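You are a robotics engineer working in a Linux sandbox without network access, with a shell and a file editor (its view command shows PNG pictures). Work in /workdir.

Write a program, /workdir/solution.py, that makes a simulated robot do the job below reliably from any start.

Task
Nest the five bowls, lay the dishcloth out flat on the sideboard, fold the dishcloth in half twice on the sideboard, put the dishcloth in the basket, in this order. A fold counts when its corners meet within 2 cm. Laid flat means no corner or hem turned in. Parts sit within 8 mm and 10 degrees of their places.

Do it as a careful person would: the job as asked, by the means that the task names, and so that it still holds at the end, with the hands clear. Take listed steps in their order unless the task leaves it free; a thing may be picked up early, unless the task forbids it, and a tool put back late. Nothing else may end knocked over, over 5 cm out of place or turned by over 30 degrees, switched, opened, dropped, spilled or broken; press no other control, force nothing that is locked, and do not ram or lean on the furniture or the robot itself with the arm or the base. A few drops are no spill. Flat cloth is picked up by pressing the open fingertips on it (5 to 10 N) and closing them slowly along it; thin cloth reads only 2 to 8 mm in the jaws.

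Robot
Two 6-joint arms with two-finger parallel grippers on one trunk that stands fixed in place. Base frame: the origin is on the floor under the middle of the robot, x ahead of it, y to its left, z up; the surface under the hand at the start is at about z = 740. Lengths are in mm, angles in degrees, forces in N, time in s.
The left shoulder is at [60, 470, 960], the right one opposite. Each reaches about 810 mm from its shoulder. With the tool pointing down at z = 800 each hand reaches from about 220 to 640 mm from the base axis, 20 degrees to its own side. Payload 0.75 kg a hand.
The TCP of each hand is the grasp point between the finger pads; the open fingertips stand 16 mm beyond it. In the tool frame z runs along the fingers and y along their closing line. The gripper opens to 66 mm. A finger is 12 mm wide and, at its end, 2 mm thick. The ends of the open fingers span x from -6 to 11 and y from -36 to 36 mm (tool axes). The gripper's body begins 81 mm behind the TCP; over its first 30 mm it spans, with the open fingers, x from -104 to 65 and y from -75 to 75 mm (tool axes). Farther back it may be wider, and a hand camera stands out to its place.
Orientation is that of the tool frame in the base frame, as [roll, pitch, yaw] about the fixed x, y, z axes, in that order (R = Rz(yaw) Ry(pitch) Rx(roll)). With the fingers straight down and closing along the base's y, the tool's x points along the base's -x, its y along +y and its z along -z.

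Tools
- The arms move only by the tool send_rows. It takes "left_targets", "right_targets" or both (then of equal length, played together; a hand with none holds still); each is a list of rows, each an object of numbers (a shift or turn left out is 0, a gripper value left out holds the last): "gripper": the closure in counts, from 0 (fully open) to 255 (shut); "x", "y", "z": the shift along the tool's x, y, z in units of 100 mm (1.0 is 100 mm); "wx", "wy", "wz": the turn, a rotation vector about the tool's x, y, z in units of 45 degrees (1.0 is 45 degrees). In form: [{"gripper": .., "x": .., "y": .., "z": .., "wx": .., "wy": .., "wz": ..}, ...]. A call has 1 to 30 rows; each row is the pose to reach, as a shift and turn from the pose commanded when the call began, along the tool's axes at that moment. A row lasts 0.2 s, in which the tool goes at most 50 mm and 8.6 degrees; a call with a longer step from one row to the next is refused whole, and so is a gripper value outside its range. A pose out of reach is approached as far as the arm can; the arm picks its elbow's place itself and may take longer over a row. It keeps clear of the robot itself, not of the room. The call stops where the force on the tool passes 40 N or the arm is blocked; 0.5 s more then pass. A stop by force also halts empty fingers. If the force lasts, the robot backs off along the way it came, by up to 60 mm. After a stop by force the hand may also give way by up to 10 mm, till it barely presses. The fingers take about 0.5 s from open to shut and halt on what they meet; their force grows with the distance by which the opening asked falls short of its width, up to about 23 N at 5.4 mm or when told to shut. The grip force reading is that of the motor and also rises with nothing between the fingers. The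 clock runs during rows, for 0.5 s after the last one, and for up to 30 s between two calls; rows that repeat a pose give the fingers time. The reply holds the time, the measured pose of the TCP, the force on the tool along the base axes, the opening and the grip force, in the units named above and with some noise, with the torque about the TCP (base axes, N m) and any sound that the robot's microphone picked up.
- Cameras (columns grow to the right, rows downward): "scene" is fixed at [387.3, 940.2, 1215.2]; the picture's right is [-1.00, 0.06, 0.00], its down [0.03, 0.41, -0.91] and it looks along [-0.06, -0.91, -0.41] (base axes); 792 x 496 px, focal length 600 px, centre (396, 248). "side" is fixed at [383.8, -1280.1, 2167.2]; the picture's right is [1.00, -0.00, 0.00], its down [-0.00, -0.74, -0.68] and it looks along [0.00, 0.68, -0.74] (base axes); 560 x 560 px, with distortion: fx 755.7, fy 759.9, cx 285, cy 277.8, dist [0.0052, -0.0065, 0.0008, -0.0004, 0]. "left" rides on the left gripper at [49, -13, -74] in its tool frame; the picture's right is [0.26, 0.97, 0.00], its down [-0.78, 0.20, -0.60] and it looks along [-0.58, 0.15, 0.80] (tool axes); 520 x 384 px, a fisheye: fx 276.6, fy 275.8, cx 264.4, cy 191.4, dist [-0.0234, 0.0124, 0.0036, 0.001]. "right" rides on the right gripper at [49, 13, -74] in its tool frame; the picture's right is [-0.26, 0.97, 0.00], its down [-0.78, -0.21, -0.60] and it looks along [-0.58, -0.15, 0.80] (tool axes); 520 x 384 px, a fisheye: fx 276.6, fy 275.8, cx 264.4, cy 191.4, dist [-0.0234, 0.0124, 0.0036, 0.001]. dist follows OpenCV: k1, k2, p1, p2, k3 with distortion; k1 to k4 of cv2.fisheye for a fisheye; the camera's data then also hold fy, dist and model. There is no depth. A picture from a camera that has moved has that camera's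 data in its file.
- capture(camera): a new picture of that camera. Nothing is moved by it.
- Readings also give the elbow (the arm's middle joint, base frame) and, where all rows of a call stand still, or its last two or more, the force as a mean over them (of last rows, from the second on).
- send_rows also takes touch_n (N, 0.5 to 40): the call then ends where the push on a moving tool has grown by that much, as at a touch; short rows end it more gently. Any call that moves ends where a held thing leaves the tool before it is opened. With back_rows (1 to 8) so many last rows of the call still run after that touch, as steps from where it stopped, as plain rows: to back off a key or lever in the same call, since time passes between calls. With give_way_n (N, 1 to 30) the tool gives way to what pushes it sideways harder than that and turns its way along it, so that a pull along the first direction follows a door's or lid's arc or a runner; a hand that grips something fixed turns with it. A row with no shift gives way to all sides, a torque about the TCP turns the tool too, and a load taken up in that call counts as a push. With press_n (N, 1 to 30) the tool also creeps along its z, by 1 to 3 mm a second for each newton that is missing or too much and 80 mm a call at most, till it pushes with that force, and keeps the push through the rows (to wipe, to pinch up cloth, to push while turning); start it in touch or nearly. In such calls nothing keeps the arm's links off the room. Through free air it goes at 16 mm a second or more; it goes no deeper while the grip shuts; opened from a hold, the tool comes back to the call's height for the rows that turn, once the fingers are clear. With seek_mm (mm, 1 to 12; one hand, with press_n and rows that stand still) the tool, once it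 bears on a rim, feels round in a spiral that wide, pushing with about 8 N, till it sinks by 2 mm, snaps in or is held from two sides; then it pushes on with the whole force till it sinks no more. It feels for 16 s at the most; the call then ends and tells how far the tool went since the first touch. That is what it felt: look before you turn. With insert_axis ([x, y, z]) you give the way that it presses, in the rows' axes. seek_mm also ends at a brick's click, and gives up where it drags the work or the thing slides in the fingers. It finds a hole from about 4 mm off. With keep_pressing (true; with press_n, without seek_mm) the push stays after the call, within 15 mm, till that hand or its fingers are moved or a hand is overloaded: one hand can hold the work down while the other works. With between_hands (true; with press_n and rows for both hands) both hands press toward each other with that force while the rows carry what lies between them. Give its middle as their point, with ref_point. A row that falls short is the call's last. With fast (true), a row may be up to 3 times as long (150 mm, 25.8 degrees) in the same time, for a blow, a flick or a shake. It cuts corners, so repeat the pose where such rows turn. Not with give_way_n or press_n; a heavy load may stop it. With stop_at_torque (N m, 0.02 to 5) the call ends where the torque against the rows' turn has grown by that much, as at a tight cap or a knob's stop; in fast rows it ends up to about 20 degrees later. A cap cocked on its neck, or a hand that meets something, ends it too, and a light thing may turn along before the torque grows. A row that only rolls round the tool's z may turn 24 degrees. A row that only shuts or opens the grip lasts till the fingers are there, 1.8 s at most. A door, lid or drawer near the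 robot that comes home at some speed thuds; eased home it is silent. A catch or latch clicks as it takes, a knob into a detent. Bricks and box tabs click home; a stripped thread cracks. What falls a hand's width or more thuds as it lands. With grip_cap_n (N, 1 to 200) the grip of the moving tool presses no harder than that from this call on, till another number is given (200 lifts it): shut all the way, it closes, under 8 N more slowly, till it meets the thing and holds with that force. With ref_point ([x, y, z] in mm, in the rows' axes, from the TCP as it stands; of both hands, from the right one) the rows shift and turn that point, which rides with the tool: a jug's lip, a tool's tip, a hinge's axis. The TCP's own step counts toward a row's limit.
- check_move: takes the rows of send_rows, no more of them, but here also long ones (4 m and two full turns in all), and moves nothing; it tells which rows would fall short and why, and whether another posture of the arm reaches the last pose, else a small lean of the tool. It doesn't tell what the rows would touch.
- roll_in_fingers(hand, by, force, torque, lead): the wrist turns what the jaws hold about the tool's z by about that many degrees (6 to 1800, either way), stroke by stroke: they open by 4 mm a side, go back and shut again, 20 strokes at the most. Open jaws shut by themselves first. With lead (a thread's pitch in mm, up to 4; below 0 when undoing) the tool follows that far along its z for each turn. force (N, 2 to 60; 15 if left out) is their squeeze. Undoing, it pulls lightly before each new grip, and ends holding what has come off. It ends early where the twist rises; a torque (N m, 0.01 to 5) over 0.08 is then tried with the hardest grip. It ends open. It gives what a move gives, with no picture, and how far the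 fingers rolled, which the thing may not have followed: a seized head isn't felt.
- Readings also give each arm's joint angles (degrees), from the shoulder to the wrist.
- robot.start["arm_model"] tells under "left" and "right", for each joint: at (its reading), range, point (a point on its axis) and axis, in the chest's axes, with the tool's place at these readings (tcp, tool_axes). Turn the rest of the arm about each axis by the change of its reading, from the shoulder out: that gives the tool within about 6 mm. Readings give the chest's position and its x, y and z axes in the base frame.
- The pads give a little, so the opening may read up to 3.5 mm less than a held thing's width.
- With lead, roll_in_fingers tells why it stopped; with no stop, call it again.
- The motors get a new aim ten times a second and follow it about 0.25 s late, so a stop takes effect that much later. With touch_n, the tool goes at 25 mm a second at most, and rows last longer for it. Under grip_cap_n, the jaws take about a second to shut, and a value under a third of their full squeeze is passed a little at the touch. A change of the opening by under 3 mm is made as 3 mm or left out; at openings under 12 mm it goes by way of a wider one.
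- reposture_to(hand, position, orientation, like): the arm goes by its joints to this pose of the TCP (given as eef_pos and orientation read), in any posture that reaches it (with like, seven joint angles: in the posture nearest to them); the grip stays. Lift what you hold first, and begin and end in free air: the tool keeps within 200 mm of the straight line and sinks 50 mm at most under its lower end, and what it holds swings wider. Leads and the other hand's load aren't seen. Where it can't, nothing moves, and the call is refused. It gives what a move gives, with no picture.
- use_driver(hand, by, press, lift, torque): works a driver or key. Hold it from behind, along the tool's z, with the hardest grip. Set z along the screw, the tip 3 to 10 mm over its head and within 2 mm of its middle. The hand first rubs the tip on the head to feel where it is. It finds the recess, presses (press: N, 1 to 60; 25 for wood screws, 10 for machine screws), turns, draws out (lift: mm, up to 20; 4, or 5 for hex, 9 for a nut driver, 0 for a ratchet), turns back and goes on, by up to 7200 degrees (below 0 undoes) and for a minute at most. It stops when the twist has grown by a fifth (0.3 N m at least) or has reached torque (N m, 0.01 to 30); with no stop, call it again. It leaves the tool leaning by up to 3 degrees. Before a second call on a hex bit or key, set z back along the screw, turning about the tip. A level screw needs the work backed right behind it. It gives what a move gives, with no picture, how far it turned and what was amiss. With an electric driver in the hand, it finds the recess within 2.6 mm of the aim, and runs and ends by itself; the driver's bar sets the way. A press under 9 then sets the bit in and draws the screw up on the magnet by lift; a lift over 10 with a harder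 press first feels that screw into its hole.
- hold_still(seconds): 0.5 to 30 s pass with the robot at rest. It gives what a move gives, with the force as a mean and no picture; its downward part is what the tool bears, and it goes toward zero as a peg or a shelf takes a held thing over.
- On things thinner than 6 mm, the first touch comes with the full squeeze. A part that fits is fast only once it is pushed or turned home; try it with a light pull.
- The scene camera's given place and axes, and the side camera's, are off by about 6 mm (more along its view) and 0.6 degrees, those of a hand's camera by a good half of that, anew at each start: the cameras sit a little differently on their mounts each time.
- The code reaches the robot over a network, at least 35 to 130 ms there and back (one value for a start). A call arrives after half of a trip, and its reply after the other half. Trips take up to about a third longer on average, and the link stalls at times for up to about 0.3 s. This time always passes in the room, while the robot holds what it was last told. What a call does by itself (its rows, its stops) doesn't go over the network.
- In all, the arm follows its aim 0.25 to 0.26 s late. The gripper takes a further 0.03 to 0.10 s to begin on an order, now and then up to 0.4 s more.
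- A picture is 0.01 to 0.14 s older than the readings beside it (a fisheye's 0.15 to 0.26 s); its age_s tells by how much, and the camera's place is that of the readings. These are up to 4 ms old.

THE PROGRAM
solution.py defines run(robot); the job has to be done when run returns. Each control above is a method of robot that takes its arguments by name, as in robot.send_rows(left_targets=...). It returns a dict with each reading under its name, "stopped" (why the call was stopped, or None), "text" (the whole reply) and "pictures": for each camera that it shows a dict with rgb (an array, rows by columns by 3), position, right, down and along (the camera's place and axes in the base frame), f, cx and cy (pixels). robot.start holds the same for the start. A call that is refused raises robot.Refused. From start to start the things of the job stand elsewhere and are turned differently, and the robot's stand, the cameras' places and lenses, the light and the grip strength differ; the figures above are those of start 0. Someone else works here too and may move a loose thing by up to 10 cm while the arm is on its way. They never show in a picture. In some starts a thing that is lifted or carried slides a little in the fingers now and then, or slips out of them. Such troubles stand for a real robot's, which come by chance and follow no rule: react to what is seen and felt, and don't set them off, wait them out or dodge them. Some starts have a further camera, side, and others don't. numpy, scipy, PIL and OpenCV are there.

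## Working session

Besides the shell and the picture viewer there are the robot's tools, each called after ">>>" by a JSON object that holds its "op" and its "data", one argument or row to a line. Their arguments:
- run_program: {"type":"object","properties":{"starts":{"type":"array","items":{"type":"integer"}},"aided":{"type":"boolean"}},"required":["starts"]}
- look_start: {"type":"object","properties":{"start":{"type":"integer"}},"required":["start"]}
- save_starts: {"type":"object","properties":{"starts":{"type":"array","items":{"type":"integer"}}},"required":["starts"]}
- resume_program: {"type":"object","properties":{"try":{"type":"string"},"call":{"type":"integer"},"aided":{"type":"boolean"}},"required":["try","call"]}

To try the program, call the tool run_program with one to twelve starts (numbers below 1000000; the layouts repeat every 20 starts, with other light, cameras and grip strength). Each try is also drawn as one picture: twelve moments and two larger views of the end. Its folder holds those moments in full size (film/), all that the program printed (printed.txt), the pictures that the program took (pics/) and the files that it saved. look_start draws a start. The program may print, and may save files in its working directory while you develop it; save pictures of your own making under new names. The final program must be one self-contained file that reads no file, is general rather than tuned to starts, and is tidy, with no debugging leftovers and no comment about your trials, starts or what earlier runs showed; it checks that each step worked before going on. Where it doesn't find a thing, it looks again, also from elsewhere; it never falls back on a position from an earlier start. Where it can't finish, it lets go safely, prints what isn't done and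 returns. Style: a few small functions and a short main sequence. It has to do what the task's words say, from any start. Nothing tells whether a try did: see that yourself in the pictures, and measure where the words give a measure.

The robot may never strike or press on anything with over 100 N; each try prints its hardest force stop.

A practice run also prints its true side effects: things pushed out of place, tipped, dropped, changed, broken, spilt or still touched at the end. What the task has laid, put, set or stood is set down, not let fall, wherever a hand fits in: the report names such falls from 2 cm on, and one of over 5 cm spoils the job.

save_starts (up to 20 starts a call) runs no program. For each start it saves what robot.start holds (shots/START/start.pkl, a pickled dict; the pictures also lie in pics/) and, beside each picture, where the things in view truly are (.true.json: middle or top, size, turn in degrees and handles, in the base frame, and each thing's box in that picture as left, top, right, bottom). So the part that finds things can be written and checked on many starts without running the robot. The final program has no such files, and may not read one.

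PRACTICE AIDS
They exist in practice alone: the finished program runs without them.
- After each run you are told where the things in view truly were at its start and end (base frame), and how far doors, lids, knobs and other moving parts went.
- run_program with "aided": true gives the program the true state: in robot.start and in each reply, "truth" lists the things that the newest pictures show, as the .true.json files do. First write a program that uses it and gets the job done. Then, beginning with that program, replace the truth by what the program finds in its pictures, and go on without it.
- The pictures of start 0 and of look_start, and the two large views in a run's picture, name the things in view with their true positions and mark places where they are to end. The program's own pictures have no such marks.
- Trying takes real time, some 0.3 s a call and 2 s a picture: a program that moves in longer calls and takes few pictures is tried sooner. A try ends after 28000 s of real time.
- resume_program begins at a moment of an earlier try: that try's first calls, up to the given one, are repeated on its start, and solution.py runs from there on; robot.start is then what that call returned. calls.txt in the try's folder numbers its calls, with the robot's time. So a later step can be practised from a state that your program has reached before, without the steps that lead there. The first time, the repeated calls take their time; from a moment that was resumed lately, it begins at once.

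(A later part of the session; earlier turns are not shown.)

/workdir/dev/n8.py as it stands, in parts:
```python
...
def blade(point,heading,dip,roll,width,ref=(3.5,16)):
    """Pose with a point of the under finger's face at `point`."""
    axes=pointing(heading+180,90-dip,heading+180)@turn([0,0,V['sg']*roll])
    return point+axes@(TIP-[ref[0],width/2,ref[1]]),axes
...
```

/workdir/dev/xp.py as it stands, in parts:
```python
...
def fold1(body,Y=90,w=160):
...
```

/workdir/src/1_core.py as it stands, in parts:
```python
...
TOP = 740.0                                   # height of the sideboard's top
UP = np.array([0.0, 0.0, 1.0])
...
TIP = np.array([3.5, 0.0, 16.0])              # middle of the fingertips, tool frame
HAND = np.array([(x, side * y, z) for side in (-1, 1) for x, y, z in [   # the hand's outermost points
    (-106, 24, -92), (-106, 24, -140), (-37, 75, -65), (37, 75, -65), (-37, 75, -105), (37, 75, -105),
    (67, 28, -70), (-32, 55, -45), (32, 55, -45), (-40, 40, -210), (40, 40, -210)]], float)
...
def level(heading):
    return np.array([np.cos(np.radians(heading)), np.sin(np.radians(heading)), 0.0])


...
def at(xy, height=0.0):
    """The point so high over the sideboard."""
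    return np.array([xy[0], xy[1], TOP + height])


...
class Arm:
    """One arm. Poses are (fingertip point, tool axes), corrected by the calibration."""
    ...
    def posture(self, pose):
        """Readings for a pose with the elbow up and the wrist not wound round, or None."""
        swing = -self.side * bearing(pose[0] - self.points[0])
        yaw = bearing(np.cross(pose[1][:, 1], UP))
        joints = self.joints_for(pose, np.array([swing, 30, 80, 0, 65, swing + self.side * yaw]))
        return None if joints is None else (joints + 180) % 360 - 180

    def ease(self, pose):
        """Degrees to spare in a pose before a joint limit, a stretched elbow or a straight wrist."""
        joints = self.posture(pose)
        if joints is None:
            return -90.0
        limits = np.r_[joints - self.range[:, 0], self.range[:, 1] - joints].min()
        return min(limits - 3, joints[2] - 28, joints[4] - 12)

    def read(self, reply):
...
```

```bash
cd /workdir && cat dev/hook.py dev/n8.py dev/t7.py dev/build.sh dev/sum.sh dev/show.sh
```

```text
# ---- development hook
import pickle, os, sys, traceback, time, re
_LOG=[]; _T=[0.0]; _B=[0]; _TR=open('trace.txt','w'); _TAP=[None]; _VIEWS=[]; _CMD=[]
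np.set_printoptions(linewidth=200,suppress=True)
def trace(*a): a=(str(a[0]),)+a[1:]; print('%.0f #%d'%(_T[0],len(_LOG)+_B[0]),re.sub(r'np\.(?:float|int)\d+\(([^)]*)\)',r'\1',' '.join(map(str,a))),file=_TR,flush=True); a[0] in V.get('shots',()) and _TAP[0].capture(camera='scene')
class Tap:
    def __init__(s,robot): s.robot=robot; s.start=robot.start; s.Refused=robot.Refused; s.truth=robot.start.get('truth'); _TAP[0]=s; s.cloth=None
    def __getattr__(s,n):
        def f(**k):
            r=getattr(s.robot,n)(**k)
            _T[0]=r.get('t',_T[0]); s.truth=r.get('truth',s.truth)
            s.cloth=next((t for t in s.truth or [] if t['name']=='dishcloth'),s.cloth)
            _LOG.append((n,{a:b for a,b in k.items() if 'targets' not in a},{a:b for a,b in r.items() if a!='pictures'}))
            if r.get('stopped') or n!='capture':
                extra=[l for l in r['text'].split('\n') if not l.startswith(('t:','left_','right_','chest')) and 'joints allow' not in l and not l.startswith('stops so far') and 'mean' not in l]
                if extra: trace('!!',n,' | '.join(extra)[:200])
            return r
        return f
def truly(body=None,point=None):
    t=_TAP[0].cloth
    if t is None: return ''
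    T=np.array(t['own_corners'])
    if point is not None:
        i=np.linalg.norm(T[:,:2]-point[:2],axis=1).argmin(); return 'err%d %s'%(i,(point-T[i])[:2].round().astype(int).tolist())
    spread=max(np.linalg.norm(p-q) for p in T for q in T); I=lambda x:np.round(x).astype(int).tolist()
    if spread<90: s='SPREAD %.1f at %s %s'%(spread,I(T.mean(0)),I(T-T.mean(0)))
    elif max(np.linalg.norm(T[3]-T[0]),np.linalg.norm(T[2]-T[1]))<90: s='GAPS %s %s NL %s NR %s'%(I(T[3]-T[0]),I(T[2]-T[1]),I(T[0]),I(T[1]))
    else: s=str(I(T))
    return '| %s top %d open %.2f'%(s,t['top_z'],t['lies_open'])
_look=Body.look
def _look2(self,arm):
    v=_look(self,arm); _VIEWS.append((len(_LOG),arm.name,v.joints,v.width,v.eye,v.axes,v.tool)); return v
Body.look=_look2
def scene(body): body.robot.capture(camera='scene')
def checkpoint(body,name,*things):
    st=dict(call=len(_LOG)+_B[0],arms=[dict(a.__dict__) for a in body.arms],front=body.front,wall=body.wall,bowls=[b.place for b in body.bowls],things=things)
    pickle.dump(st,open(name+'.pkl','wb')); trace('checkpoint',name,truly())
def restore(robot,path):
    st=pickle.load(open(path,'rb')); body=Body.__new__(Body); body.robot=robot
    body.arms=tuple(Arm.__new__(Arm) for _ in range(2)); body.left,body.right=body.arms
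    for a,d in zip(body.arms,st['arms']): a.__dict__.update(d)
    body.front,body.wall=st['front'],st['wall']; _B[0]=st['call']; body.bowls=bowl_set()
    for b,p in zip(body.bowls,st['bowls']): b.place=p
    return body,st['things']
_send=Body.send
def _send2(self,commands,grip=None,**o):
    r=_send(self,commands,grip,**o)
    for a in commands: _CMD.append((len(_LOG)+_B[0],a.name,a.command,a.aim,a.joints,a.force,a.width))
    return r
Body.send=_send2
main=run
def run(robot):
    try:
        vary(robot); main(Tap(robot))
    except Exception:
        trace(traceback.format_exc()[-900:]); print(traceback.format_exc()[-300:])
    pickle.dump((_LOG,_VIEWS),open('log.pkl','wb')); pickle.dump(_CMD,open('cmd.pkl','wb'))
def lot(robot,n): return int(robot.start['pictures']['scene']['rgb'].astype(int).sum())%n if 'scene' in robot.start.get('pictures',{}) else 0
V={}
def here(): return int(os.getcwd().split('start')[-1].split('_')[0].split('/')[0])
def resumed(robot,batch,name):
    trace(os.getcwd(),time.time()); return restore(robot,'/workdir/runs/%s_start%d/%s.pkl'%(batch,here(),name))
def vary(robot): V.update(shots=('turned','pre','in','rolled','shut','hang','low','QUARTER'))
def blade(point,heading,dip,roll,width,ref=(3.5,16)):
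    """Pose with a point of the under finger's face at `point`."""
    axes=pointing(heading+180,90-dip,heading+180)@turn([0,0,V['sg']*roll])
    return point+axes@(TIP-[ref[0],width/2,ref[1]]),axes
V['sg']=1 if blade.__code__ and (pointing(180,55,180)@turn([0,0,90]))[2,1]<0 else -1
def job(body):
    left,right=body.arms
    poses=strip_grips(body)
    travel(body,right,shifted(poses[right],30*UP),clearance=60,width=OPEN)
    travel(body,left,shifted(poses[left],np.array([0,130,40])),clearance=60,width=OPEN,rest=0)
    body.go({left:[shifted(poses[left],30*UP)]},speed=90)
    body.go(raised(poses,14),speed=80,tolerance=1.2)
    body.go(raised(poses,4),speed=30)
    free={arm:arm.load for arm in poses}
    press_level(body,poses,5,free)
    close_slowly(body,body.arms,50)
    trace('stroke',[(arm.width,round(arm.load-free[arm],1)) for arm in body.arms],truly(body))
    near,far=poses[left][0],poses[right][0]
    middle,facing=(near+far)/2,bearing(far-near); H=-70; centre=np.array([420,-10,middle[2]])
    def swung(pose,share):
        spin=turn(share*(H-facing)*UP)
        return middle+share*(centre-middle)+spin@(pose[0]-middle),spin@pose[1]
    body.go({arm:[swung(arm.goal,s) for s in (.25,.5,.75,1)] for arm in poses},speed=40,press=5)
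    trace('turned',[(arm.pose[0]-arm.goal[0]).round(1).tolist() for arm in body.arms],truly(body))
    near,far=left.pose[0],right.pose[0]; out=level(H); hem=at(far+17*out)
    body.go({right:[shifted(right.goal,45*UP),(at(far+110*out,110),pointing(H))]},speed=90,rest=0)
    travel(body,right,blade(hem+60*out+50*UP,H,36,90,50),clearance=100,width=50,rest=0)
    body.go({right:[blade(hem+16*out+10*UP,H,36,90,50)]},speed=70,tolerance=1.2,rest=2)
    body.look(right); trace('pre',right.joints.round(),truly(body))
    checkpoint(body,'tent',near,hem,H,free[left])
    finish(body,near,hem,H,free[left])
def finish(body,near,hem,H,free):
    left,right=body.arms; out=level(H)
    body.go({right:[blade(hem+10*out+1*UP,H,36,90,50)]},speed=30,press=2,rest=2)
    trace('down',(right.pose[0]-right.goal[0]).round(1)); body.look(right)
    body.go({right:[blade(hem-12*out+1*UP,H,36,90,50)]},speed=25,press=2,rest=0)
    body.go({right:[blade(hem-26*out+6*UP,H,33,90,50)]},speed=25,rest=2)
    body.look(right); trace('in',(right.pose[0]-right.goal[0]).round(1),truly(body))
    pose=left.goal
    press_level(body,{left:pose},5,{left:free}); close_slowly(body,[left],33); ease_off(body,[left],5)
    for _ in range(3):
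        if close_slowly(body,[left],0): break
    trace('L',left.width)
    edge=hem+9*level(H+90)-2*out; ref=(14,-12)
    body.go({left:[(at(near,28),pointing(H,33,H))],right:[blade(edge+36*UP,H,28,80,50,ref)]},speed=40,rest=0)
    body.go({left:[(at(near,50),pointing(H,33,H))],right:[blade(edge+52*UP,H,28,30,50,ref)]},speed=40,rest=2)
    body.look(right); trace('rolled',truly(body))
    shares=np.linspace(0,1,8)[1:]
    commands,right.aim,right.lead=right.commands_along([blade(edge+52*UP,H,28,30,50*(1-s),ref) for s in shares],0)
    body.send({right:commands},list(50*(1-shares))); body.fingers([right],0,rows=2)
    body.look(right); trace('shut',right.width,truly(body))
    span=apart(near,hem)
    def station(xy,height,heading,roll=0,dip=30):
        tip=at(xy,height)-span/2*level(heading); spin=turn([0,roll,0])
        g=blade(tip+(span-1)*level(heading)+4*level(heading+90),heading,dip,8,0,ref)
        return {left:(tip,spin@pointing(heading,33,heading)),right:(tip+spin@(g[0]-tip),spin@g[1])}
    middle=(near+hem)/2; x,y,gap=*QUARTER[:2],body.front-19
    carry(body,[station(middle,110,H),station(middle-[20,0,0],200,H-10),station((320,y-10),200,-88),station((gap,y),200,-90)],tolerance=2.5)
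    body.robot.hold_still(seconds=1)
    trace('hang',truly(body))
    carry(body,[station((ahead,y),height,-90,roll,dip) for ahead,height,roll,dip in ((gap,175,12,30),(gap,135,16,32),(290,80,18,32),(340,45,20,34),(x-15,28,20,36),(x,24,15,38))],speed=60)
    trace('low',[(arm.pose[0]-arm.goal[0]).round(1).tolist() for arm in body.arms],truly(body))
    body.fingers(body.arms,14)
    body.go({right:[shifted(right.goal,np.array([0,-40,3])),shifted(right.goal,np.array([0,-60,60]))],left:[shifted(left.goal,-s*left.goal[1][:,2]) for s in (30,70)]},speed=50)
    checkpoint(body,'fold2')
    quarter_outline(body,QUARTER-[70,0,0],5)
def main(robot):
    body,_=resumed(robot,'070','fold1')
    try: job(body)
    except Unfinished as why: trace('UNFINISHED',why)
from load import *
import pickle
V={}; exec(open('n8.py').read())
st=pickle.load(open('/workdir/runs/070_start115/fold1.pkl','rb')); arms={}
for dd in st['arms']:
    a=Arm.__new__(Arm); a.__dict__.update(dd); arms[a.name]=a
R,L=arms['right'],arms['left']
def low(p): return round((p[0]+(HAND-TIP)@p[1].T)[:,2].min()-TOP)
def minx(p): return round((p[0]+(HAND-TIP)@p[1].T)[:,0].min())
def miny(p): return round((p[0]+(HAND-TIP)@p[1].T)[:,1].min())
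H=-70; out=level(H); hem=at((420,-10))+62*out; ref=(14,-12); edge=hem+9*level(H+90)-2*out
for p in (blade(hem+60*out+50*UP,H,36,90,50),blade(hem+10*out+1*UP,H,36,90,50),blade(hem-26*out+6*UP,H,33,90,50),blade(edge+36*UP,H,28,80,50,ref),blade(edge+44*UP,H,28,55,50,ref),blade(edge+52*UP,H,28,30,50,ref),blade(edge+52*UP,H,28,30,0,ref)): print(p[0].round(),round(R.ease(p)),low(p),miny(p),R.posture(p).round(),p[1][:,1].round(2))
span=107
def station(xy,height,heading,roll=0,dip=30):
    tip=at(xy,height)-span/2*level(heading); spin=turn([0,roll,0])
    g=blade(tip+(span-1)*level(heading)+4*level(heading+90),heading,dip,8,0,ref)
    return {L:(tip,spin@pointing(heading,33,heading)),R:(tip+spin@(g[0]-tip),spin@g[1])}
gap=230;x=435
for s in [station((420,-17),110,H),station((400,-17),200,H-10),station((320,-20),200,-88),station((230,-10),200,-90)]+[station((a,-10),h,-90,r,d) for a,h,r,d in ((gap,175,12,30),(gap,135,16,32),(290,80,18,32),(340,45,20,34),(x-15,28,20,36),(x,24,15,38))]:
    print([(round(a.ease(p)),low(p),minx(p),p[0].round().tolist()) for a,p in s.items()])
#!/bin/sh
cd /workdir; cat src/[1-8]_*.py dev/hook.py dev/$1 > solution.py; python3 -m py_compile solution.py; python3 -m pyflakes solution.py 2>/dev/null | grep -v "imported but\|redefinition"; date
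cd /workdir; for d in $(ls -d runs/$1_* | sort -V); do echo "== $d"; grep -E "$2" $d/trace.txt | cut -c1-${3:-190}; done
cd /workdir; date; d=$(ls -d runs/$1_*|head -1); cat $d/trace.txt | cut -c1-260; rm -f v/a.jpg v/b.jpg
python3 dev/crop.py v/b.jpg 4 200 130 320 270 1.3 $d/pics/*scene.png; python3 dev/mont.py v/c.jpg 4 416 $(ls $d/pics/*.png | grep -v scene | tail -${2:-4})
python3 -c "
import cv2,numpy as np
a,b=cv2.imread('v/b.jpg'),cv2.imread('v/c.jpg'); w=max(a.shape[1],b.shape[1])
cv2.imwrite('v/a.jpg',np.vstack([np.pad(i,((0,0),(0,w-i.shape[1]),(0,0))) for i in (a,b)]))"
```

```bash
cd /workdir && cat src/5_cloth_view.py && ls runs | tail -30 && cat dev/load.py dev/crop.py dev/mont.py && cat dev/n1.py
```

```text
# ---------------------------------------------------------------- seeing the cloth and the basket

LENGTH, BREADTH = 360.0, 280.0                # of the cloth
BASKET = np.array([271.0, 221.0, 43.0])       # its rim's length, breadth and height
CHECK = 20.0                                  # side of the cloth's checks; it creases along their borders


def nearest_border(view, point, heading):
    """The border between checks that passes a point most closely, across a heading; None if unclear."""
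    along, aside = np.meshgrid(np.arange(-40, 40.0), np.arange(-14, 15.0, 2))
    hidden = view.hidden().astype(np.float32)
    redness = np.log((view.rgb[..., 0] + 5) / (view.rgb[..., 1] + 5))
    best = 0.0
    for slant in np.arange(-0.3, 0.31, 0.06):
        pixels = view.pixels(point + (along + slant * aside)[..., None] * level(heading)
                             + aside[..., None] * level(heading + 90))
        weight = (1 - sample(hidden, pixels)) * np.cos(along * np.pi / 82)
        values = sample(redness, pixels)
        values -= (values * weight).sum(1, keepdims=True) / (weight.sum(1, keepdims=True) + 1e-6)
        wave = (values * weight * np.exp(1j * np.pi * along / CHECK)).sum()
        clarity = abs(wave) / np.sqrt((values ** 2 * weight).sum() * weight.sum() + 1e-6)
        if clarity > best:
            best, offset = clarity, (np.angle(wave) / np.pi * CHECK) % CHECK - CHECK / 2
    return point + offset * level(heading) if best > 0.4 else None


class Plan:
    """A view laid out on a level over the sideboard, a pixel to the mm, and the cloth in it."""
    LOW, SIZE = np.array([200, -560]), (480, 1000)

    def __init__(self, view, body, height=3.0):
        self.view, self.height = view, height
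        xy = np.moveaxis(np.indices(self.SIZE), 0, -1) + self.LOW
        pixels = view.pixels(np.dstack([xy, np.full(self.SIZE, TOP + height)]))
        self.seen = sample((~view.hidden()).astype(np.float32), pixels) > 0.9
        logs = np.log(sample(view.rgb, pixels) + 4)
        self.redness, self.warmth = logs[..., 0] - logs[..., 1], logs[..., 1] - logs[..., 2]
        board = self.seen & (xy[..., 0] > body.front + 3) & (xy[..., 0] < body.wall - 3)
        for bowl_height in (0, 50):
            spots = xy + (view.eye[:2] - xy) * (bowl_height - height) / (view.eye[2] - TOP - height)
            board &= np.linalg.norm(spots - body.bowls[0].place[:2], axis=-1) > 62
        checks = shrink(board & (self.redness - self.warmth > 0.36), 2)
        self.cloth = np.zeros(self.SIZE, bool)
        if checks.sum() > 500:
            cool = board & (self.warmth < np.median(self.warmth[checks]) + 0.14)
            near = cv2.distanceTransform((~checks).astype(np.uint8), cv2.DIST_L2, 3) < 42
            _, labels = cv2.connectedComponents(grow(shrink(cool & near, 2), 2).astype(np.uint8))
            self.cloth = (np.bincount(labels[checks], minlength=labels.max() + 1) > 200)[labels] & (labels > 0)
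        self.points = np.argwhere(self.cloth) + self.LOW

    def probe(self, image, points):
        return sample(image.astype(np.float32), np.atleast_2d(points[..., :2] - self.LOW)[..., ::-1])

    def shows(self, point):
        """Whether all is in view for some way round a point."""
        return self.probe(shrink(self.seen, 8), point[None, None]).item() > 0.5

    def edge(self, point, heading):
        """Where the cloth ends on the way from a point of it toward a heading."""
        along, aside = np.meshgrid(np.arange(0, 220.0), np.arange(-12, 13.0, 3))
        band = point + along[..., None] * level(heading) + aside[..., None] * level(heading + 90)
        return point + np.median(self.probe(self.cloth, band).sum(1)) * level(heading)

    def corner(self, heading):
        """The cloth's outermost point toward a heading."""
        reach = self.points @ level(heading)[:2]
        return at(self.points[reach > reach.max() - 2].mean(0) + 2 * level(heading)[:2], self.height)

    def basket(self):
        """Middle and heading of the basket, whose wicker is yellower than the wood; None if not seen."""
        yellowness = cv2.GaussianBlur(self.warmth - self.redness, (0, 0), 1.5)
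        bare = self.seen & ~grow(self.cloth, 4)
        wood, wicker = np.percentile(yellowness[bare & (self.warmth > 0.25)], (15, 90))
        votes = np.clip(3 * (yellowness - wood) / (wicker - wood + 1e-6) - 1.3, -1, 1) * bare
        best, found = 0.3, None
        for heading in range(-20, 21, 2):
            outline = cv2.boxPoints(((150, 170), tuple(BASKET[1::-1]), -heading)) * 16
            stencil = cv2.fillPoly(np.zeros((340, 300), np.float32), [outline.astype(np.int32)], 1, shift=4)
            scores = cv2.matchTemplate(votes.astype(np.float32), stencil / stencil.sum(), cv2.TM_CCORR)
            if scores.max() > best:
                best = scores.max()
                found = at(self.LOW + np.unravel_index(scores.argmax(), scores.shape) + (170, 150)), heading
        return found


def find_cloth(body):
    """A plan that shows the cloth, from over the middle of the sideboard or else from its ends."""
    for arm, xy in ((body.right, (410, -50)), (body.left, (410, 150)), (body.right, (410, -280))):
        plan = Plan(overlook(body, arm, at(xy), 360), body)
        if len(plan.points) > 5000:
            return plan
    raise Unfinished("the dishcloth was not found")


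def see_corner(body, heading, guess):
    """The cloth's corner toward a heading, looked at from over it, and the plan that shows it."""
    for _ in range(4):
        plan = Plan(overlook(body, body.left if heading > 0 else body.right, guess, 260), body)
        corner = (plan if len(plan.points) > 2000 else find_cloth(body)).corner(heading)
        trace("corner", heading, guess[:2].round(), corner[:2].round(), plan.shows(corner), truly(body, corner))
        if plan.shows(corner) and apart(corner, guess) < 70:
            return corner, plan
        guess = corner
    raise Mishap("a corner of the dishcloth could not be seen")


def find_basket(body):
    """Middle and heading of the basket, looked at from over it."""
    point = at((440, -330))
    for other in (at((440, -220)), at((380, -400)), at((500, -330)), point):
        found = Plan(overlook(body, body.right, point - [25, 0, 0], 310), body, BASKET[2]).basket()
        trace("basket", found)
        if found and apart(found[0], point) < 50:
            return found
        point = found[0] if found else other
    raise Unfinished("the basket was not found")


069_start103
069_start104
069_start105
069_start106
069_start107
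069_start108
069_start109
069_start110
069_start111
070_start112
070_start113
070_start114
070_start115
070_start116
070_start117
070_start118
070_start119
070_start120
070_start121
070_start122
070_start123
071_start122
072_start115
073_start115
074_start0
075_start0
076_start117
076_start118
077_start115
078_start115
import glob,pickle,json,sys,time
for f in sorted(glob.glob('/workdir/src/[1-6]_*.py')): exec(compile(open(f).read(),f,'exec'))
np.set_printoptions(linewidth=200,suppress=True)
from geo import truth,start
from mont import mont
def trace(*a): print(*a)
class Fake:
    def __init__(s,st): s.start=st
import sys,cv2,numpy as np,os
# crop.py out cols x y w h k files...
out,cols,x,y,w,h=sys.argv[1],*map(int,sys.argv[2:7]); k=float(sys.argv[7]); L=[]
for f in sys.argv[8:]:
    im=cv2.resize(cv2.imread(f)[y:y+h,x:x+w],None,fx=k,fy=k,interpolation=cv2.INTER_CUBIC)
    im=(255*(im/255.)**0.75).astype(np.uint8)
    cv2.putText(im,os.path.basename(f)[:-4],(5,16),0,0.5,(0,255,255),1); L.append(im)
while len(L)%cols: L.append(L[0]*0)
cv2.imwrite(out,np.vstack([np.hstack(L[i:i+cols]) for i in range(0,len(L),cols)]),[cv2.IMWRITE_JPEG_QUALITY,92])
import sys,cv2,numpy as np,os
def mont(ims,out,cols=3,w=520):
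    L=[]
    for im,name in ims:
        im=cv2.resize(im,(w,int(im.shape[0]*w/im.shape[1])),interpolation=cv2.INTER_AREA if im.shape[1]>w else cv2.INTER_CUBIC)
        cv2.putText(im,name,(8,20),0,0.55,(0,255,255),2); L.append(im)
    h=max(i.shape[0] for i in L)
    L=[np.vstack([i,np.zeros((h-i.shape[0],w,3),np.uint8)]) for i in L]
    while len(L)%cols: L.append(L[0]*0)
    cv2.imwrite(out,np.vstack([np.hstack(L[i:i+cols]) for i in range(0,len(L),cols)]),[cv2.IMWRITE_JPEG_QUALITY,92])
if __name__=='__main__':
    out,cols,w=sys.argv[1],int(sys.argv[2]),int(sys.argv[3])
    mont([(cv2.imread(f),os.path.basename(f)[:-4]) for f in sys.argv[4:]],out,cols,w)
def vary(robot):
    k=lot(robot,1009)
    V.update([dict(w1=41,f1=9,half1=0),dict(w1=66,f1=5,half1=33)][k%2])
    V['rise']=np.roll([7,9,11,13],k//2%4).tolist()
    V['shots']=('hang','low','FOLD1','QUARTER')
```

```bash
cd /workdir && cat src/3_view.py src/4_bowls.py
```

```text
# ---------------------------------------------------------------- pictures

FINGER_CORNER = np.array([9.0, 33.0, 15.0])   # an open finger's corner nearest to the camera
FINGER_HULL = np.array([[10, -1, 16], [-2, -1, 16], [10, 3, 16], [23, 18, -40], [30, 22, -50],
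                        [30, -1, -50], [-17, -1, -55], [-12, 0, -80], [10, 30, -75]], float)


class View:
    """A hand camera's picture, with the arm's state when it was taken."""

    def __init__(self, picture, arm):
        self.arm, self.joints, self.width = arm, arm.joints, arm.width
        self.rgb = cv2.GaussianBlur(picture["rgb"].astype(np.float32), (0, 0), 0.7)
        hue, self.saturation, self.value = cv2.split(cv2.cvtColor(self.rgb, cv2.COLOR_RGB2HSV))
        self.hue = np.where(hue > 300, hue - 360, hue)
        self.focal = np.array([picture["f"], picture["fy"]])
        self.centre = np.array([picture["cx"], picture["cy"]])
        self.bend = np.r_[np.array(picture["dist"])[::-1], 1.0]
        self.place()

    def place(self):
        """Work out the camera's pose from the arm's present calibration."""
        tcp, axes, _ = self.arm.chain(self.joints + self.arm.offset)
        self.tool = tcp, axes
        self.eye, self.axes = tcp + axes @ self.arm.mount[0], axes @ self.arm.mount[1]

    def pixels(self, points):
        local = (points - self.eye) @ self.axes
        angle = np.arctan2(np.linalg.norm(local[..., :2], axis=-1), local[..., 2])[..., None]
        return unit(local[..., :2]) * angle * np.polyval(self.bend, angle ** 2) * self.focal + self.centre

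    def sights(self, pixels):
        """Directions of the pixels in the camera's own axes."""
        plane = (pixels - self.centre) / self.focal
        angle = bent = np.linalg.norm(plane, axis=-1, keepdims=True)
        for _ in range(4):
            angle = bent / np.polyval(self.bend, angle ** 2)
        return np.concatenate([unit(plane) * np.sin(angle), np.cos(angle)], axis=-1)

    def on_level(self, pixels, height=0.0):
        rays = self.sights(pixels) @ self.axes.T
        return self.eye + rays * (TOP + height - self.eye[2]) / np.minimum(rays[..., 2:], -1e-3)

    def tool_pixels(self, points):
        return self.pixels(self.tool[0] + points @ self.tool[1].T)

    def hidden(self):
        """Mask of the picture's border and of what the fingers cover."""
        mask = np.ones(self.value.shape, np.uint8)
        mask[2:-2, 2:-2] = self.value[2:-2, 2:-2] < 12
        share = np.linspace(0, 1, 12)[:, None, None, None]
        for side in (-1, 1):
            hull = (FINGER_HULL + [0, self.width / 2, 0]) * [1, side, 1]
            lines = (hull[:, None] * share + hull * (1 - share)).reshape(-1, 3)
            cv2.fillConvexPoly(mask, cv2.convexHull(self.tool_pixels(lines).astype(np.int32)), 1)
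        return grow(mask, 3)

    def coloured(self, low, high, least, most=1.0):
        """Mask of a range of hue and saturation."""
        return ((self.hue >= low) & (self.hue <= high) & (self.saturation >= least)
                & (self.saturation <= most) & (self.value > 20))

    def outline(self, contour, barred):
        """Sub-pixel sights along a contour, off the barred mask, weighted by the edge's sharpness."""
        along = np.roll(contour, -4, 0) - np.roll(contour, 4, 0)
        keep = ~barred[contour[:, 1], contour[:, 0]] & (np.arange(len(contour)) % 3 == 0)
        points, across = contour[keep], unit(along[keep, ::-1] * [-1.0, 1.0])
        if len(points) < 8:
            return np.zeros((0, 3)), np.zeros(0)
        steps = np.arange(-3, 3.1, 0.25)
        profile = sample(self.rgb, points[:, None] + across[:, None] * steps[:, None])
        slope = np.linalg.norm(profile[:, 4:] - profile[:, :-4], axis=2)
        peak = np.maximum(slope - 0.85 * slope.max(1, keepdims=True), 0) + 1e-9
        shift = peak @ steps[2:-2] / peak.sum(1)
        return self.sights(points + across * shift[:, None]), np.clip(slope.max(1) / 15, 0.1, 1)


def sample(image, pixels):
    pixels = pixels.astype(np.float32)
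    return cv2.remap(image, pixels[..., 0], pixels[..., 1], cv2.INTER_LINEAR)


def disc(radius):
    return cv2.getStructuringElement(cv2.MORPH_ELLIPSE, (2 * radius + 1,) * 2)


def grow(mask, radius):
    return cv2.dilate(mask.astype(np.uint8), disc(radius)) > 0


def shrink(mask, radius):
    return cv2.erode(mask.astype(np.uint8), disc(radius)) > 0


def contours(mask, least_area):
    """Outer contours of a mask, the largest first."""
    found, _ = cv2.findContours(mask.astype(np.uint8), cv2.RETR_EXTERNAL, cv2.CHAIN_APPROX_NONE)
    found = sorted(found, key=cv2.contourArea, reverse=True)
    return [contour[:, 0] for contour in found if cv2.contourArea(contour) >= least_area]


# ---------------------------------------------------------------- seeing the bowls

class Bowl:
    """A bowl of the set: a cone's frustum of known size and colour, and where its foot is."""

    def __init__(self, name, rim, height, foot, colour):
        self.name, self.rim, self.height, self.colour = name, rim, height, colour
        self.flare = (rim - foot) / height
        self.place = None

    def blob(self, view, within):
        """Contour of the largest patch of its colour near its place (anywhere, if that is unknown)."""
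        mask = shrink(grow(view.coloured(*self.colour), 1), 1)
        best, best_size = None, 0.0
        for contour in contours(mask, 120):
            middle = view.on_level(contour.mean(0), 0.7 * self.height)
            if self.place is not None and np.linalg.norm((middle - self.place)[:2]) > within:
                continue
            filled = cv2.fillPoly(np.zeros(mask.shape, np.uint8), [contour], 1)
            size = (cv2.distanceTransform(filled, cv2.DIST_L2, 3).max()
                    * np.linalg.norm(middle - view.eye) / view.focal[0])
            if best_size < size < 1.6 * self.rim and size > (0.25 if within < 99 else 0.62) * self.rim:
                best, best_size = contour, size
        return best

    def barred(self, view, bowls):
        """Mask of where the fingers or a bowl that stands elsewhere may cut its outline."""
        mask = view.hidden()
        for other in bowls:
            if other is not self and np.linalg.norm((other.place - self.place)[:2]) > 25:
                mask |= grow(shrink(view.coloured(*other.colour), 2), 4)
        return mask

    def sightings(self, view, bowls, within):
        """Sights along its outline, and their weights."""
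        contour = self.blob(view, within)
        if contour is None:
            return np.zeros((0, 3)), np.zeros(0)
        return view.outline(contour, self.barred(view, bowls))

    def misses(self, view, sights, foot, axes=np.eye(3)):
        """By how many pixels the sights pass outside its silhouette, with its foot there."""
        eye, rays = (view.eye - foot) @ axes, sights @ view.axes.T @ axes
        drift = rays[:, :2] / np.minimum(rays[:, 2:], -0.02)
        start, pace = eye[:2] - drift * eye[2], np.linalg.norm(drift, axis=1) + 1e-9
        along = (start * drift).sum(1) / pace
        aside = np.sqrt(np.maximum((start ** 2).sum(1) - along ** 2, 0))
        ratio = np.minimum(self.flare / pace, 0.9999)
        height = np.clip((aside * ratio / np.sqrt(1 - ratio ** 2) - along) / pace, 0, self.height)
        point = start + drift * height[:, None]
        gap = np.linalg.norm(point, axis=1) - self.rim + self.flare * (self.height - height)
        distance = np.hypot(np.linalg.norm(point - eye[:2], axis=1), eye[2] - height)
        return gap / np.hypot(1, (unit(point) * drift).sum(1)) / distance * view.focal[0]


def bowl_set():
    """The five bowls, the largest first."""
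    return [Bowl("blue", 55.7, 50.3, 46.2, (196, 240, 0.30)),
            Bowl("green", 47.7, 46.4, 37.8, (76, 160, 0.30)),
            Bowl("yellow", 40.2, 42.5, 30.8, (34, 64, 0.68)),
            Bowl("orange", 32.2, 38.6, 22.9, (14, 31, 0.72)),
            Bowl("red", 24.4, 34.8, 14.8, (-14, 12, 0.63))]


# ---------------------------------------------------------------- calibration

SURVEY = {  # fingertip place, yaw, lean and its heading: varied enough to tell the joints apart
    "right": [((380, -280, 960), 0, 0, 0), ((430, -90, 950), 90, 40, 90), ((380, 30, 975), 60, 25, 80),
              ((335, 20, 970), 20, 38, 80), ((370, 70, 895), 45, 35, 70), ((420, 90, 870), 90, 35, 70),
              ((370, -60, 885), 90, 0, 0), ((430, -30, 850), 0, 20, 0)],
    "left": [((365, 120, 900), -30, 22, -70), ((435, 150, 900), 60, 25, 90), ((405, 170, 925), 20, 22, 90),
             ((470, 260, 935), 0, -15, 0), ((435, 325, 875), -70, 20, -90), ((385, 255, 865), 0, 20, 0),
             ((400, 200, 865), -90, 0, 0), ((370, 250, 980), 0, 0, 0)]}
WOOD = (16, 44, 0.27, 0.68)


def finger_corners(views):
    """Pixels of the two open fingers' corners: the dark shapes that stay put in all the views."""
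    steady = np.percentile([view.value for view in views], 75, axis=0).astype(np.float32)
    corners = []
    for side in (-1, 1):
        corner = FINGER_CORNER * [1, side, 1]
        expected, beyond = views[0].tool_pixels(np.array([corner, corner + [1.2, -0.6 * side, 0.6]]))
        left, top = expected.astype(int) - 40
        window = cv2.resize(steady[top:top + 100, left:left + 80], None, fx=4, fy=4)
        split, _ = cv2.threshold(window.astype(np.uint8), 0, 1, cv2.THRESH_OTSU)
        split = (np.median(window[window <= split]) + np.percentile(window[window > split], 15)) / 2
        contour = contours(window < split, 0)[0]
        ahead = contour @ unit(beyond - expected)
        corners.append((contour[ahead > ahead.max() - 2].mean(0) - 1.5) / 4 + (left, top))
    return np.array(corners)


def board_sightings(view, bowls):
    """Sights along the outline of the bare wood."""
    barred = view.hidden()
    for bowl in bowls:
        barred |= grow(shrink(view.coloured(*bowl.colour), 1), 6)
    found = [view.outline(contour, barred)[0] for contour in contours(shrink(grow(
        view.coloured(*WOOD), 1), 1), 1500)]
    sights = np.vstack(found + [np.zeros((0, 3))])
    rays = sights @ view.axes.T
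    points = view.eye + rays * (TOP - view.eye[2]) / np.minimum(rays[:, 2:], -1e-3)
    near = (np.linalg.norm(points - view.eye, axis=1) < 550) & (abs(points[:, 1]) < 420)
    return sights[near], points[near, 0]


def commonest(values, low, high):
    marks = np.arange(low, high)
    return float(marks[np.argmax([(abs(values - mark) < 3).sum() for mark in marks])])


def adjust(body, bowls, views, nominal, corners, state, within, scales):
    """Fit joint offsets, camera mounts, the bowls' places and the top's edges to all the views."""
    def apply(x):
        for arm, part in zip(body.arms, (x[:12], x[12:24])):
            arm.offset = part[:6]
            arm.mount = (nominal[arm][0] + part[6:9], nominal[arm][1] @ turn(part[9:]))
        for bowl, xy in zip(bowls, x[24:34].reshape(5, 2)):
            bowl.place = at(xy)
        body.front, body.wall = x[34:]
        for view in views:
            view.place()

    def residuals(x):
        apply(x)
        parts = []
        for arm in body.arms:
            view = next(view for view in views if view.arm is arm)
            miss = view.tool_pixels(FINGER_CORNER * [[1, -1, 1], [1, 1, 1]]) - corners[arm]
            parts += [miss.ravel() / 2] * 60
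        parts += [bowl.misses(view, sights, bowl.place) * weight for view, bowl, sights, weight in rims]
        for view, edge, sights in edges:
            normal = unit(np.cross([0, 1, 0], at((x[34 + edge], 0)) - view.eye))
            parts.append(0.6 * view.focal[0] * sights @ view.axes.T @ normal)
        return np.concatenate(parts)

    apply(state)
    rims = [(view, bowl, *bowl.sightings(view, bowls, within)) for view in views for bowl in bowls]
    wood = [(view, *board_sightings(view, bowls)) for view in views]
    depths = np.concatenate([xs for _, _, xs in wood])
    state = np.r_[state[:34], commonest(depths, 200, 320), commonest(depths, 580, 700)]
    edges = [(view, edge, sights[abs(xs - state[34 + edge]) < within / 4])
             for view, sights, xs in wood for edge in (0, 1) if within < 60]
    spread = np.r_[np.tile([3, 2, 2, 6, 3, 5, 5, 5, 5, 0.35, 0.35, 0.35], 2), np.full(12, 40.0)]
    state = fit(residuals, np.r_[np.zeros(24), state[24:]], spread, scales, state)
    apply(state)
    return state


def calibrate(body, bowls, views):
    nominal = {arm: arm.mount for arm in body.arms}
    corners = {arm: finger_corners([view for view in views if view.arm is arm]) for arm in body.arms}
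    places = []
    for bowl in bowls:
        blobs = [(view, bowl.blob(view, np.inf)) for view in views]
        seen = [view.on_level(blob.mean(0), 0.7 * bowl.height) for view, blob in blobs if blob is not None]
        if len(seen) < 2:
            raise Unfinished(f"the {bowl.name} bowl was not found")
        places += list(np.median(seen, axis=0)[:2])
    state = np.r_[np.zeros(24), places, 0, 0]
    for within, scales in ((90, np.geomspace(30, 3, 8)), (50, (3, 2, 1.5, 1)), (30, [0.7] * 6)):
        state = adjust(body, bowls, views, nominal, corners, state, within, scales)


def survey(body):
    """Pictures of the sideboard from both hands in varied postures."""
    views = []
    for arm in (body.right, body.left):
        for place, *angles in SURVEY[arm.name]:
            body.go({arm: [(np.array(place, float), pointing(*angles))]}, rest=2, width=OPEN)
            arm.sag = arm.sag + 0.3 * (arm.aim - arm.joints)
            views.append(body.look(arm))
        if arm is body.right:
            body.go({arm: [body.park_pose(arm)]})
    return views


# ---------------------------------------------------------------- nesting the bowls

BITE = 11.0                                   # how far the fingertips go down a bowl's wall
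CARRY = 62.0                                  # height of a carried bowl's foot: over all the rims
NARROWING = np.geomspace(12, 0.8, 10)
WATCH = at((380, -90), 170), pointing(90, 32, 90)     # from here the right hand sees the bowls
NEST_Y = 320.0                                # with the nest this far left, the cloth can be spread


def find_bowl(view, bowl, bowls, within=130):
    """Update the bowl's place from a view; False if it does not show there, standing upright."""
    sights, weights = bowl.sightings(view, bowls, within)
    if len(sights) < 18:
        return False
    height = bowl.place[2] - TOP
    middle = view.on_level(bowl.blob(view, within).mean(0), height + 0.7 * bowl.height)
    best, best_count = None, 0
    for start in (bowl.place, middle):
        xy = fit(lambda xy: bowl.misses(view, sights, at(xy, height)) * weights,
                 start[:2], (60, 60), NARROWING)
        count = (abs(bowl.misses(view, sights, at(xy, height))) < 2.5).sum()
        if count > best_count:
            best, best_count = xy, count
    span = bowl.rim / np.linalg.norm(middle - view.eye) * view.focal[0]
    if best_count < max(0.45 * len(sights), 0.4 * span):
        return False
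    bowl.place = at(best, height)
    return True


def search_bowl(body, bowl):
    """Look for a bowl from over its last place, then from over other parts of the sideboard."""
    bowl.place = at(bowl.place)
    for point in (bowl.place, at((400, 330)), at((520, 300)), at((480, 150)), at((360, 150))):
        view = overlook(body, body.left, point + 25 * UP, 270)
        for other in body.bowls:
            if other is not bowl and other.place[2] == TOP:
                find_bowl(view, other, body.bowls)
        if find_bowl(view, bowl, body.bowls, 250):
            return
    raise Unfinished(f"the {bowl.name} bowl was not found standing upright")


def rim_grip(bowl, foot, side, flip, lean):
    """Pose of the fingers astride the bowl's wall, at the heading that side names."""
    out = level(side)
    down, across = -unit(UP + bowl.flare * out), flip * unit(out - bowl.flare * UP)
    axes = np.column_stack([np.cross(across, down), across, down]) @ turn([0, lean, 0])
    return foot + UP * (bowl.height - BITE) + out * (bowl.rim - 1.3 - bowl.flare * BITE), axes


def grip_cost(body, bowl, foot, side, flip, lean):
    """How awkward a grip is for the left arm."""
    pose = rim_grip(bowl, foot, side, flip, lean)
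    facing = abs(bearing(-pose[1][:, 0]))
    if body.room(pose) < 8 or facing > 125:
        return np.inf
    ease = min(body.left.ease(pose), body.left.ease(shifted(pose, CARRY * UP)))
    return (np.inf if ease < 0 else max(0, 25 - ease) + max(0, 30 - body.room(pose))
            + 0.2 * abs(lean) + 0.02 * facing)


def plan_grip(body, bowl):
    """Choose a grip (side, flip, lean) that suits both the bowl's place and the nest's."""
    def crowding(side):
        finger = bowl.place + level(side) * (bowl.rim + 12)
        gap = min(apart(other.place, finger) - other.rim for other in body.bowls if other is not bowl)
        return 3 * max(0, 22 - gap)

    plans, sides = [], range(0, 360, 15)
    for flip in (-1, 1):
        for lean in (0, -12, 12, -24, 24):
            puts = np.array([grip_cost(body, bowl, body.bowls[0].place, side, flip, lean) for side in sides])
            for side in sides:
                cost = grip_cost(body, bowl, bowl.place, side, flip, lean) + crowding(side)
                plans.append((cost + (puts + swing_cost(np.array(sides) - side)).min(), side, flip, lean))
    if not np.isfinite(min(plans)[0]):
        raise Unfinished(f"the {bowl.name} bowl is out of reach")
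    return min(plans)[1:]


def swing_cost(degrees):
    swing = abs((degrees + 180) % 360 - 180)
    return np.where(swing <= 90, 0.05 * swing, np.inf)


def pick_bowl(body, bowl):
    """Line up over a bowl, take it by its rim and lift it; the grip that holds it."""
    arm = body.left
    for _ in range(5):
        planned, grip = bowl.place, plan_grip(body, bowl)
        lift = UP * (68 + BITE - bowl.height)
        travel(body, arm, shifted(rim_grip(bowl, planned, *grip), lift), width=OPEN, tolerance=2.5, rest=2)
        if not find_bowl(body.look(arm), bowl, body.bowls):
            search_bowl(body, bowl)
        elif apart(bowl.place, planned) < 12:
            break
        trace("MOVED", bowl.name, planned.round(), bowl.place.round())
    else:
        raise Unfinished(f"the {bowl.name} bowl could not be lined up")
    trace("pick", bowl.name, bowl.place.round(1), (bowl.place - planned).round(1), grip)
    pose = rim_grip(bowl, bowl.place, *grip)
    body.fingers([arm], 22)
    body.go({arm: [shifted(pose, 22 * unit(UP + bowl.flare * level(grip[0]))), pose]}, speed=70, tolerance=1.2)
    body.fingers([arm], 0, rows=4)
    carry(body, [{arm: shifted(pose, CARRY * UP)}], speed=90)
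    return grip


def follow_nest(body, view):
    """If a view shows that the nest has been moved, note its new place and return True."""
    base = body.bowls[0]
    before = base.place
    if not find_bowl(view, base, body.bowls) or apart(base.place, before) < 10:
        trace("watch", (base.place - before).round(1))
        base.place = before
        return False
    trace("NEST MOVED", before.round(), base.place.round())
    for bowl in body.bowls[1:]:
        if bowl.place[2] > TOP:
            bowl.place = bowl.place + base.place - before
    return True


def lower_into_nest(body, bowl, grip):
    """Carry the held bowl over the nest, which the other hand's camera watches, and set it in."""
    arm, base, host = body.left, body.bowls[0], body.bowls[body.bowls.index(bowl) - 1]
    for _ in range(4):
        put = min(range(0, 360, 15), key=lambda side: (
            grip_cost(body, bowl, base.place, side, *grip[1:]) + swing_cost(side - grip[0])))
        carry(body, [{arm: rim_grip(bowl, at(base.place, CARRY), put, *grip[1:])}], speed=130, tolerance=2)
        if not follow_nest(body, body.look(body.right)):
            break
    middle, seat = (host.place + base.place) / 2 + level(put), base.height - bowl.height
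    carry(body, [{arm: rim_grip(bowl, at(middle, seat + 26), put, *grip[1:])}], speed=80, tolerance=1.2)
    trace("held", bowl.name, 11)
    body.go({arm: [rim_grip(bowl, at(middle, seat + 11), put, *grip[1:])]}, speed=40)
    body.fingers([arm], 8, rows=3)
    body.go({arm: [shifted(arm.goal, 22 * unit(UP + bowl.flare * level(put)))]}, speed=60, rest=0)


def is_nested(body, bowl):
    """Look whether the bowl sits upright in the middle of the nest."""
    base, before = body.bowls[0], bowl.place
    for distance in (190, 250):
        view = overlook(body, body.left, at(base.place, 50), distance)
        bowl.place = at(base.place, base.height - bowl.height)
        if find_bowl(view, bowl, body.bowls, 60) and apart(bowl.place, base.place) < 9:
            trace("nested", bowl.name, (bowl.place - base.place).round(1))
            return True
        trace("NOT NESTED", bowl.name, (bowl.place - base.place).round(1))
        bowl.place = before
        follow_nest(body, view)
    return False


def nest_bowls(body):
    for bowl in body.bowls[1:]:
        for _ in range(4):
            try:
                travel(body, body.right, WATCH, rest=0)
                lower_into_nest(body, bowl, pick_bowl(body, bowl))
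            except Mishap as why:
                trace("MISHAP", why)
                bowl.place = at(body.left.pose[0])
                let_go(body, [body.left])
            if is_nested(body, bowl):
                break
            search_bowl(body, bowl)
        else:
            raise Unfinished(f"the {bowl.name} bowl could not be nested")


def make_room(body):
    """Push the nest to the left, cradled between the open fingertips, till the cloth has room."""
    arm, base = body.left, body.bowls[0]

    def cradle(foot_y, height):
        return at((base.place[0], foot_y - 44), height), pointing(90, 24, 90)

    for _ in range(3):
        if base.place[1] > NEST_Y - 25:
            return
        travel(body, arm, cradle(base.place[1] - 22, 75), width=OPEN, rest=2)
        if follow_nest(body, body.look(arm)):
            continue
        body.go({arm: [cradle(base.place[1] - 16, 18)]}, speed=70, tolerance=2)
        body.go({arm: [cradle(NEST_Y, 18)]}, speed=40, rest=2)
        body.go({arm: [cradle(NEST_Y - 20, 22), cradle(NEST_Y - 25, 80)]}, speed=70)
        view = overlook(body, arm, at((base.place[0], NEST_Y), 50), 250)
        for bowl in body.bowls:
            bowl.place = np.array([bowl.place[0], NEST_Y, bowl.place[2]])
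        follow_nest(body, view)
    raise Unfinished("the nest could not be pushed aside to make room for the cloth")
```

```bash
cd /workdir/dev && cat > t9.py <<'E'
from load import *
import pickle
V={}; exec(open('n8.py').read())
st=pickle.load(open('/workdir/runs/070_start115/fold1.pkl','rb')); arms={}
for dd in st['arms']:
    a=Arm.__new__(Arm); a.__dict__.update(dd); arms[a.name]=a
R,L=arms['right'],arms['left']
def pts(p): return p[0]+(HAND-TIP)@p[1].T
print(V, R.offset, L.offset)
for H in (-70,-80,-90):
  for c in ((420,20),):
    out=level(H); hem=at(c)+62*out
    for dip,roll in ((40,50),(40,45),(30,30),(28,8),(40,-130),(30,-150)):
        p=blade(hem+1*UP,H,dip,roll,60,(3.5,16)); P=pts(p)
        print(H,dip,roll,p[0].round(),round(R.ease(p)),round(P[:,2].min()-TOP),round(P[P[:,2]<TOP+60][:,1].min()),R.posture(p).round(),p[1][:,1].round(2),p[1][:,0].round(2))
E
python3 t9.py; cat n7.py | head -40
```

```text
{'sg': -1} [ 0.5111244  -0.27567468  0.29319428 -1.21876618  0.15432978  3.98111022] [ 0.84330756 -0.09188671  0.07081154 -2.57840946  0.73669284 -1.55135067]
-70 40 50 [454. -18. 759.] 8 10 -160 [  33.   59.   65.   61.   59. -164.] [-0.44 -0.68 -0.59] [ 0.86 -0.13 -0.49]
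-70 40 45 [456. -18. 757.] 7 11 -162 [  33.   60.   64.   61.   60. -159.] [-0.51 -0.67 -0.54] [ 0.82 -0.19 -0.54]
-70 30 30 [463. -22. 754.] 3 -3 -169 [  30.   64.   62.   71.   65. -152.] [-0.73 -0.53 -0.43] [ 0.62 -0.24 -0.75]
-70 28 8 [468. -26. 745.] 0 -14 -170 [  29.   67.   59.   72.   67. -132.] [-0.91 -0.4  -0.12] [ 0.29 -0.39 -0.87]
-70 40 -130 [428. -59. 723.] 9 -28 -202 [30. 58. 77. 66. 56.  3.] [0.44 0.68 0.59] [-0.86  0.13  0.49]
-70 30 -150 [419. -54. 728.] 7 -51 -270 [29. 60. 78. 76. 62. 14.] [0.73 0.53 0.43] [-0.62  0.24  0.75]
-80 40 50 [447. -23. 759.] 5 10 -168 [  34.   53.   78.   69.   48. -167.] [-0.55 -0.6  -0.59] [ 0.83 -0.27 -0.49]
-80 40 45 [449. -24. 757.] 10 11 -169 [  34.   53.   77.   69.   49. -162.] [-0.62 -0.57 -0.54] [ 0.78 -0.32 -0.54]
-80 30 30 [455. -29. 754.] 10 -3 -173 [  31.   57.   77.   82.   55. -160.] [-0.81 -0.4  -0.43] [ 0.57 -0.34 -0.75]
-80 28 8 [460. -34. 745.] 8 -14 -171 [  30.   59.   76.   83.   57. -140.] [-0.96 -0.24 -0.12] [ 0.22 -0.43 -0.87]
-80 40 -130 [414. -59. 723.] 15 -28 -221 [32. 52. 89. 78. 46. -2.] [0.55 0.6  0.59] [-0.83  0.27  0.49]
-80 30 -150 [406. -53. 728.] 12 -51 -276 [31. 55. 91. 90. 54.  6.] [0.81 0.4  0.43] [-0.57  0.34  0.75]
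-90 40 50 [439. -27. 759.] 0 10 -171 [  36.   48.   88.   81.   39. -172.] [-0.64 -0.49 -0.59] [ 0.77 -0.41 -0.49]
-90 40 45 [441. -28. 757.] 5 11 -170 [  36.   48.   88.   81.   39. -167.] [-0.71 -0.45 -0.54] [ 0.71 -0.45 -0.54]
-90 30 30 [446. -34. 754.] 4 -3 -173 [  33.   52.   90.   96.   47. -168.] [-0.87 -0.25 -0.43] [ 0.5  -0.43 -0.75]
-90 28 8 [450. -40. 745.] 13 -14 -167 [  31.   54.   89.   98.   49. -149.] [-0.99 -0.07 -0.12] [ 0.14 -0.46 -0.87]
-90 40 -130 [401. -57. 723.] 18 -28 -233 [ 35.  49.  99.  95.  38. -10.] [0.64 0.49 0.59] [-0.77  0.41  0.49]
-90 30 -150 [394. -50. 728.] 15 -51 -274 [ 34.  52. 101. 108.  48.  -4.] [0.87 0.25 0.43] [-0.5   0.43  0.75]
def vary(robot): V.update(shots=('stroke','turned','up','pre','in','shut','hang','low','QUARTER'))
def flank(apex,heading,lam,beta,inset=20,drop=26):
    out,left=level(heading),level(heading+90)
    s=np.sin(np.radians(beta))*left-np.cos(np.radians(beta))*UP; n=-(np.cos(np.radians(beta))*left+np.sin(np.radians(beta))*UP)
    d=np.cos(np.radians(lam))*s-np.sin(np.radians(lam))*out
    return apex-inset*out+drop*s,np.column_stack([np.cross(n,d),n,d])
def stroke(body,poses,force,width):
    arms=list(poses)
    body.go(raised(poses,14),speed=80,tolerance=1.2,width=OPEN)
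    body.go(raised(poses,4),speed=30)
    free={arm:arm.load for arm in arms}
    for _ in range(3):
        press_level(body,poses,force,free)
        close_slowly(body,arms,width)
        if max(arm.width for arm in arms)<width+6: break
    trace('stroke',[(arm.width,round(arm.load-free[arm],1)) for arm in arms],truly(body))
def job(body):
    left,right=body.arms
    poses=strip_grips(body)
    travel(body,right,shifted(poses[right],30*UP),clearance=60,width=OPEN)
    travel(body,left,shifted(poses[left],np.array([0,130,40])),clearance=60,width=OPEN,rest=0)
    body.go({left:[shifted(poses[left],30*UP)]},speed=90)
    stroke(body,poses,5,36)
    near,far=poses[left][0],poses[right][0]
    middle,facing=(near+far)/2,bearing(far-near); H=-60; centre=np.array([405,-40,middle[2]])
    def swung(pose,share):
        spin=turn(share*(H-facing)*UP)
        return middle+share*(centre-middle)+spin@(pose[0]-middle),spin@pose[1]
    body.go({arm:[swung(arm.goal,s) for s in (.25,.5,.75,1)] for arm in poses},speed=40,press=5)
    trace('turned',[(arm.pose[0]-arm.goal[0]).round(1).tolist() for arm in body.arms],truly(body))
    poses={arm:swung(pose,1) for arm,pose in poses.items()}
    body.go(raised(poses,14),speed=40,rest=0)
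    stroke(body,poses,5,36)
    near,far=poses[left][0],poses[right][0]
    body.go({left:[shifted(poses[left],9*UP)],right:[shifted(poses[right],55*UP)]},speed=50,tolerance=2)
    for _ in range(3):
        if close_slowly(body,[left],0): break
    trace('shut',left.width,truly(body))
    checkpoint(body,'tent',near,far)
    finish(body,near,far)
```

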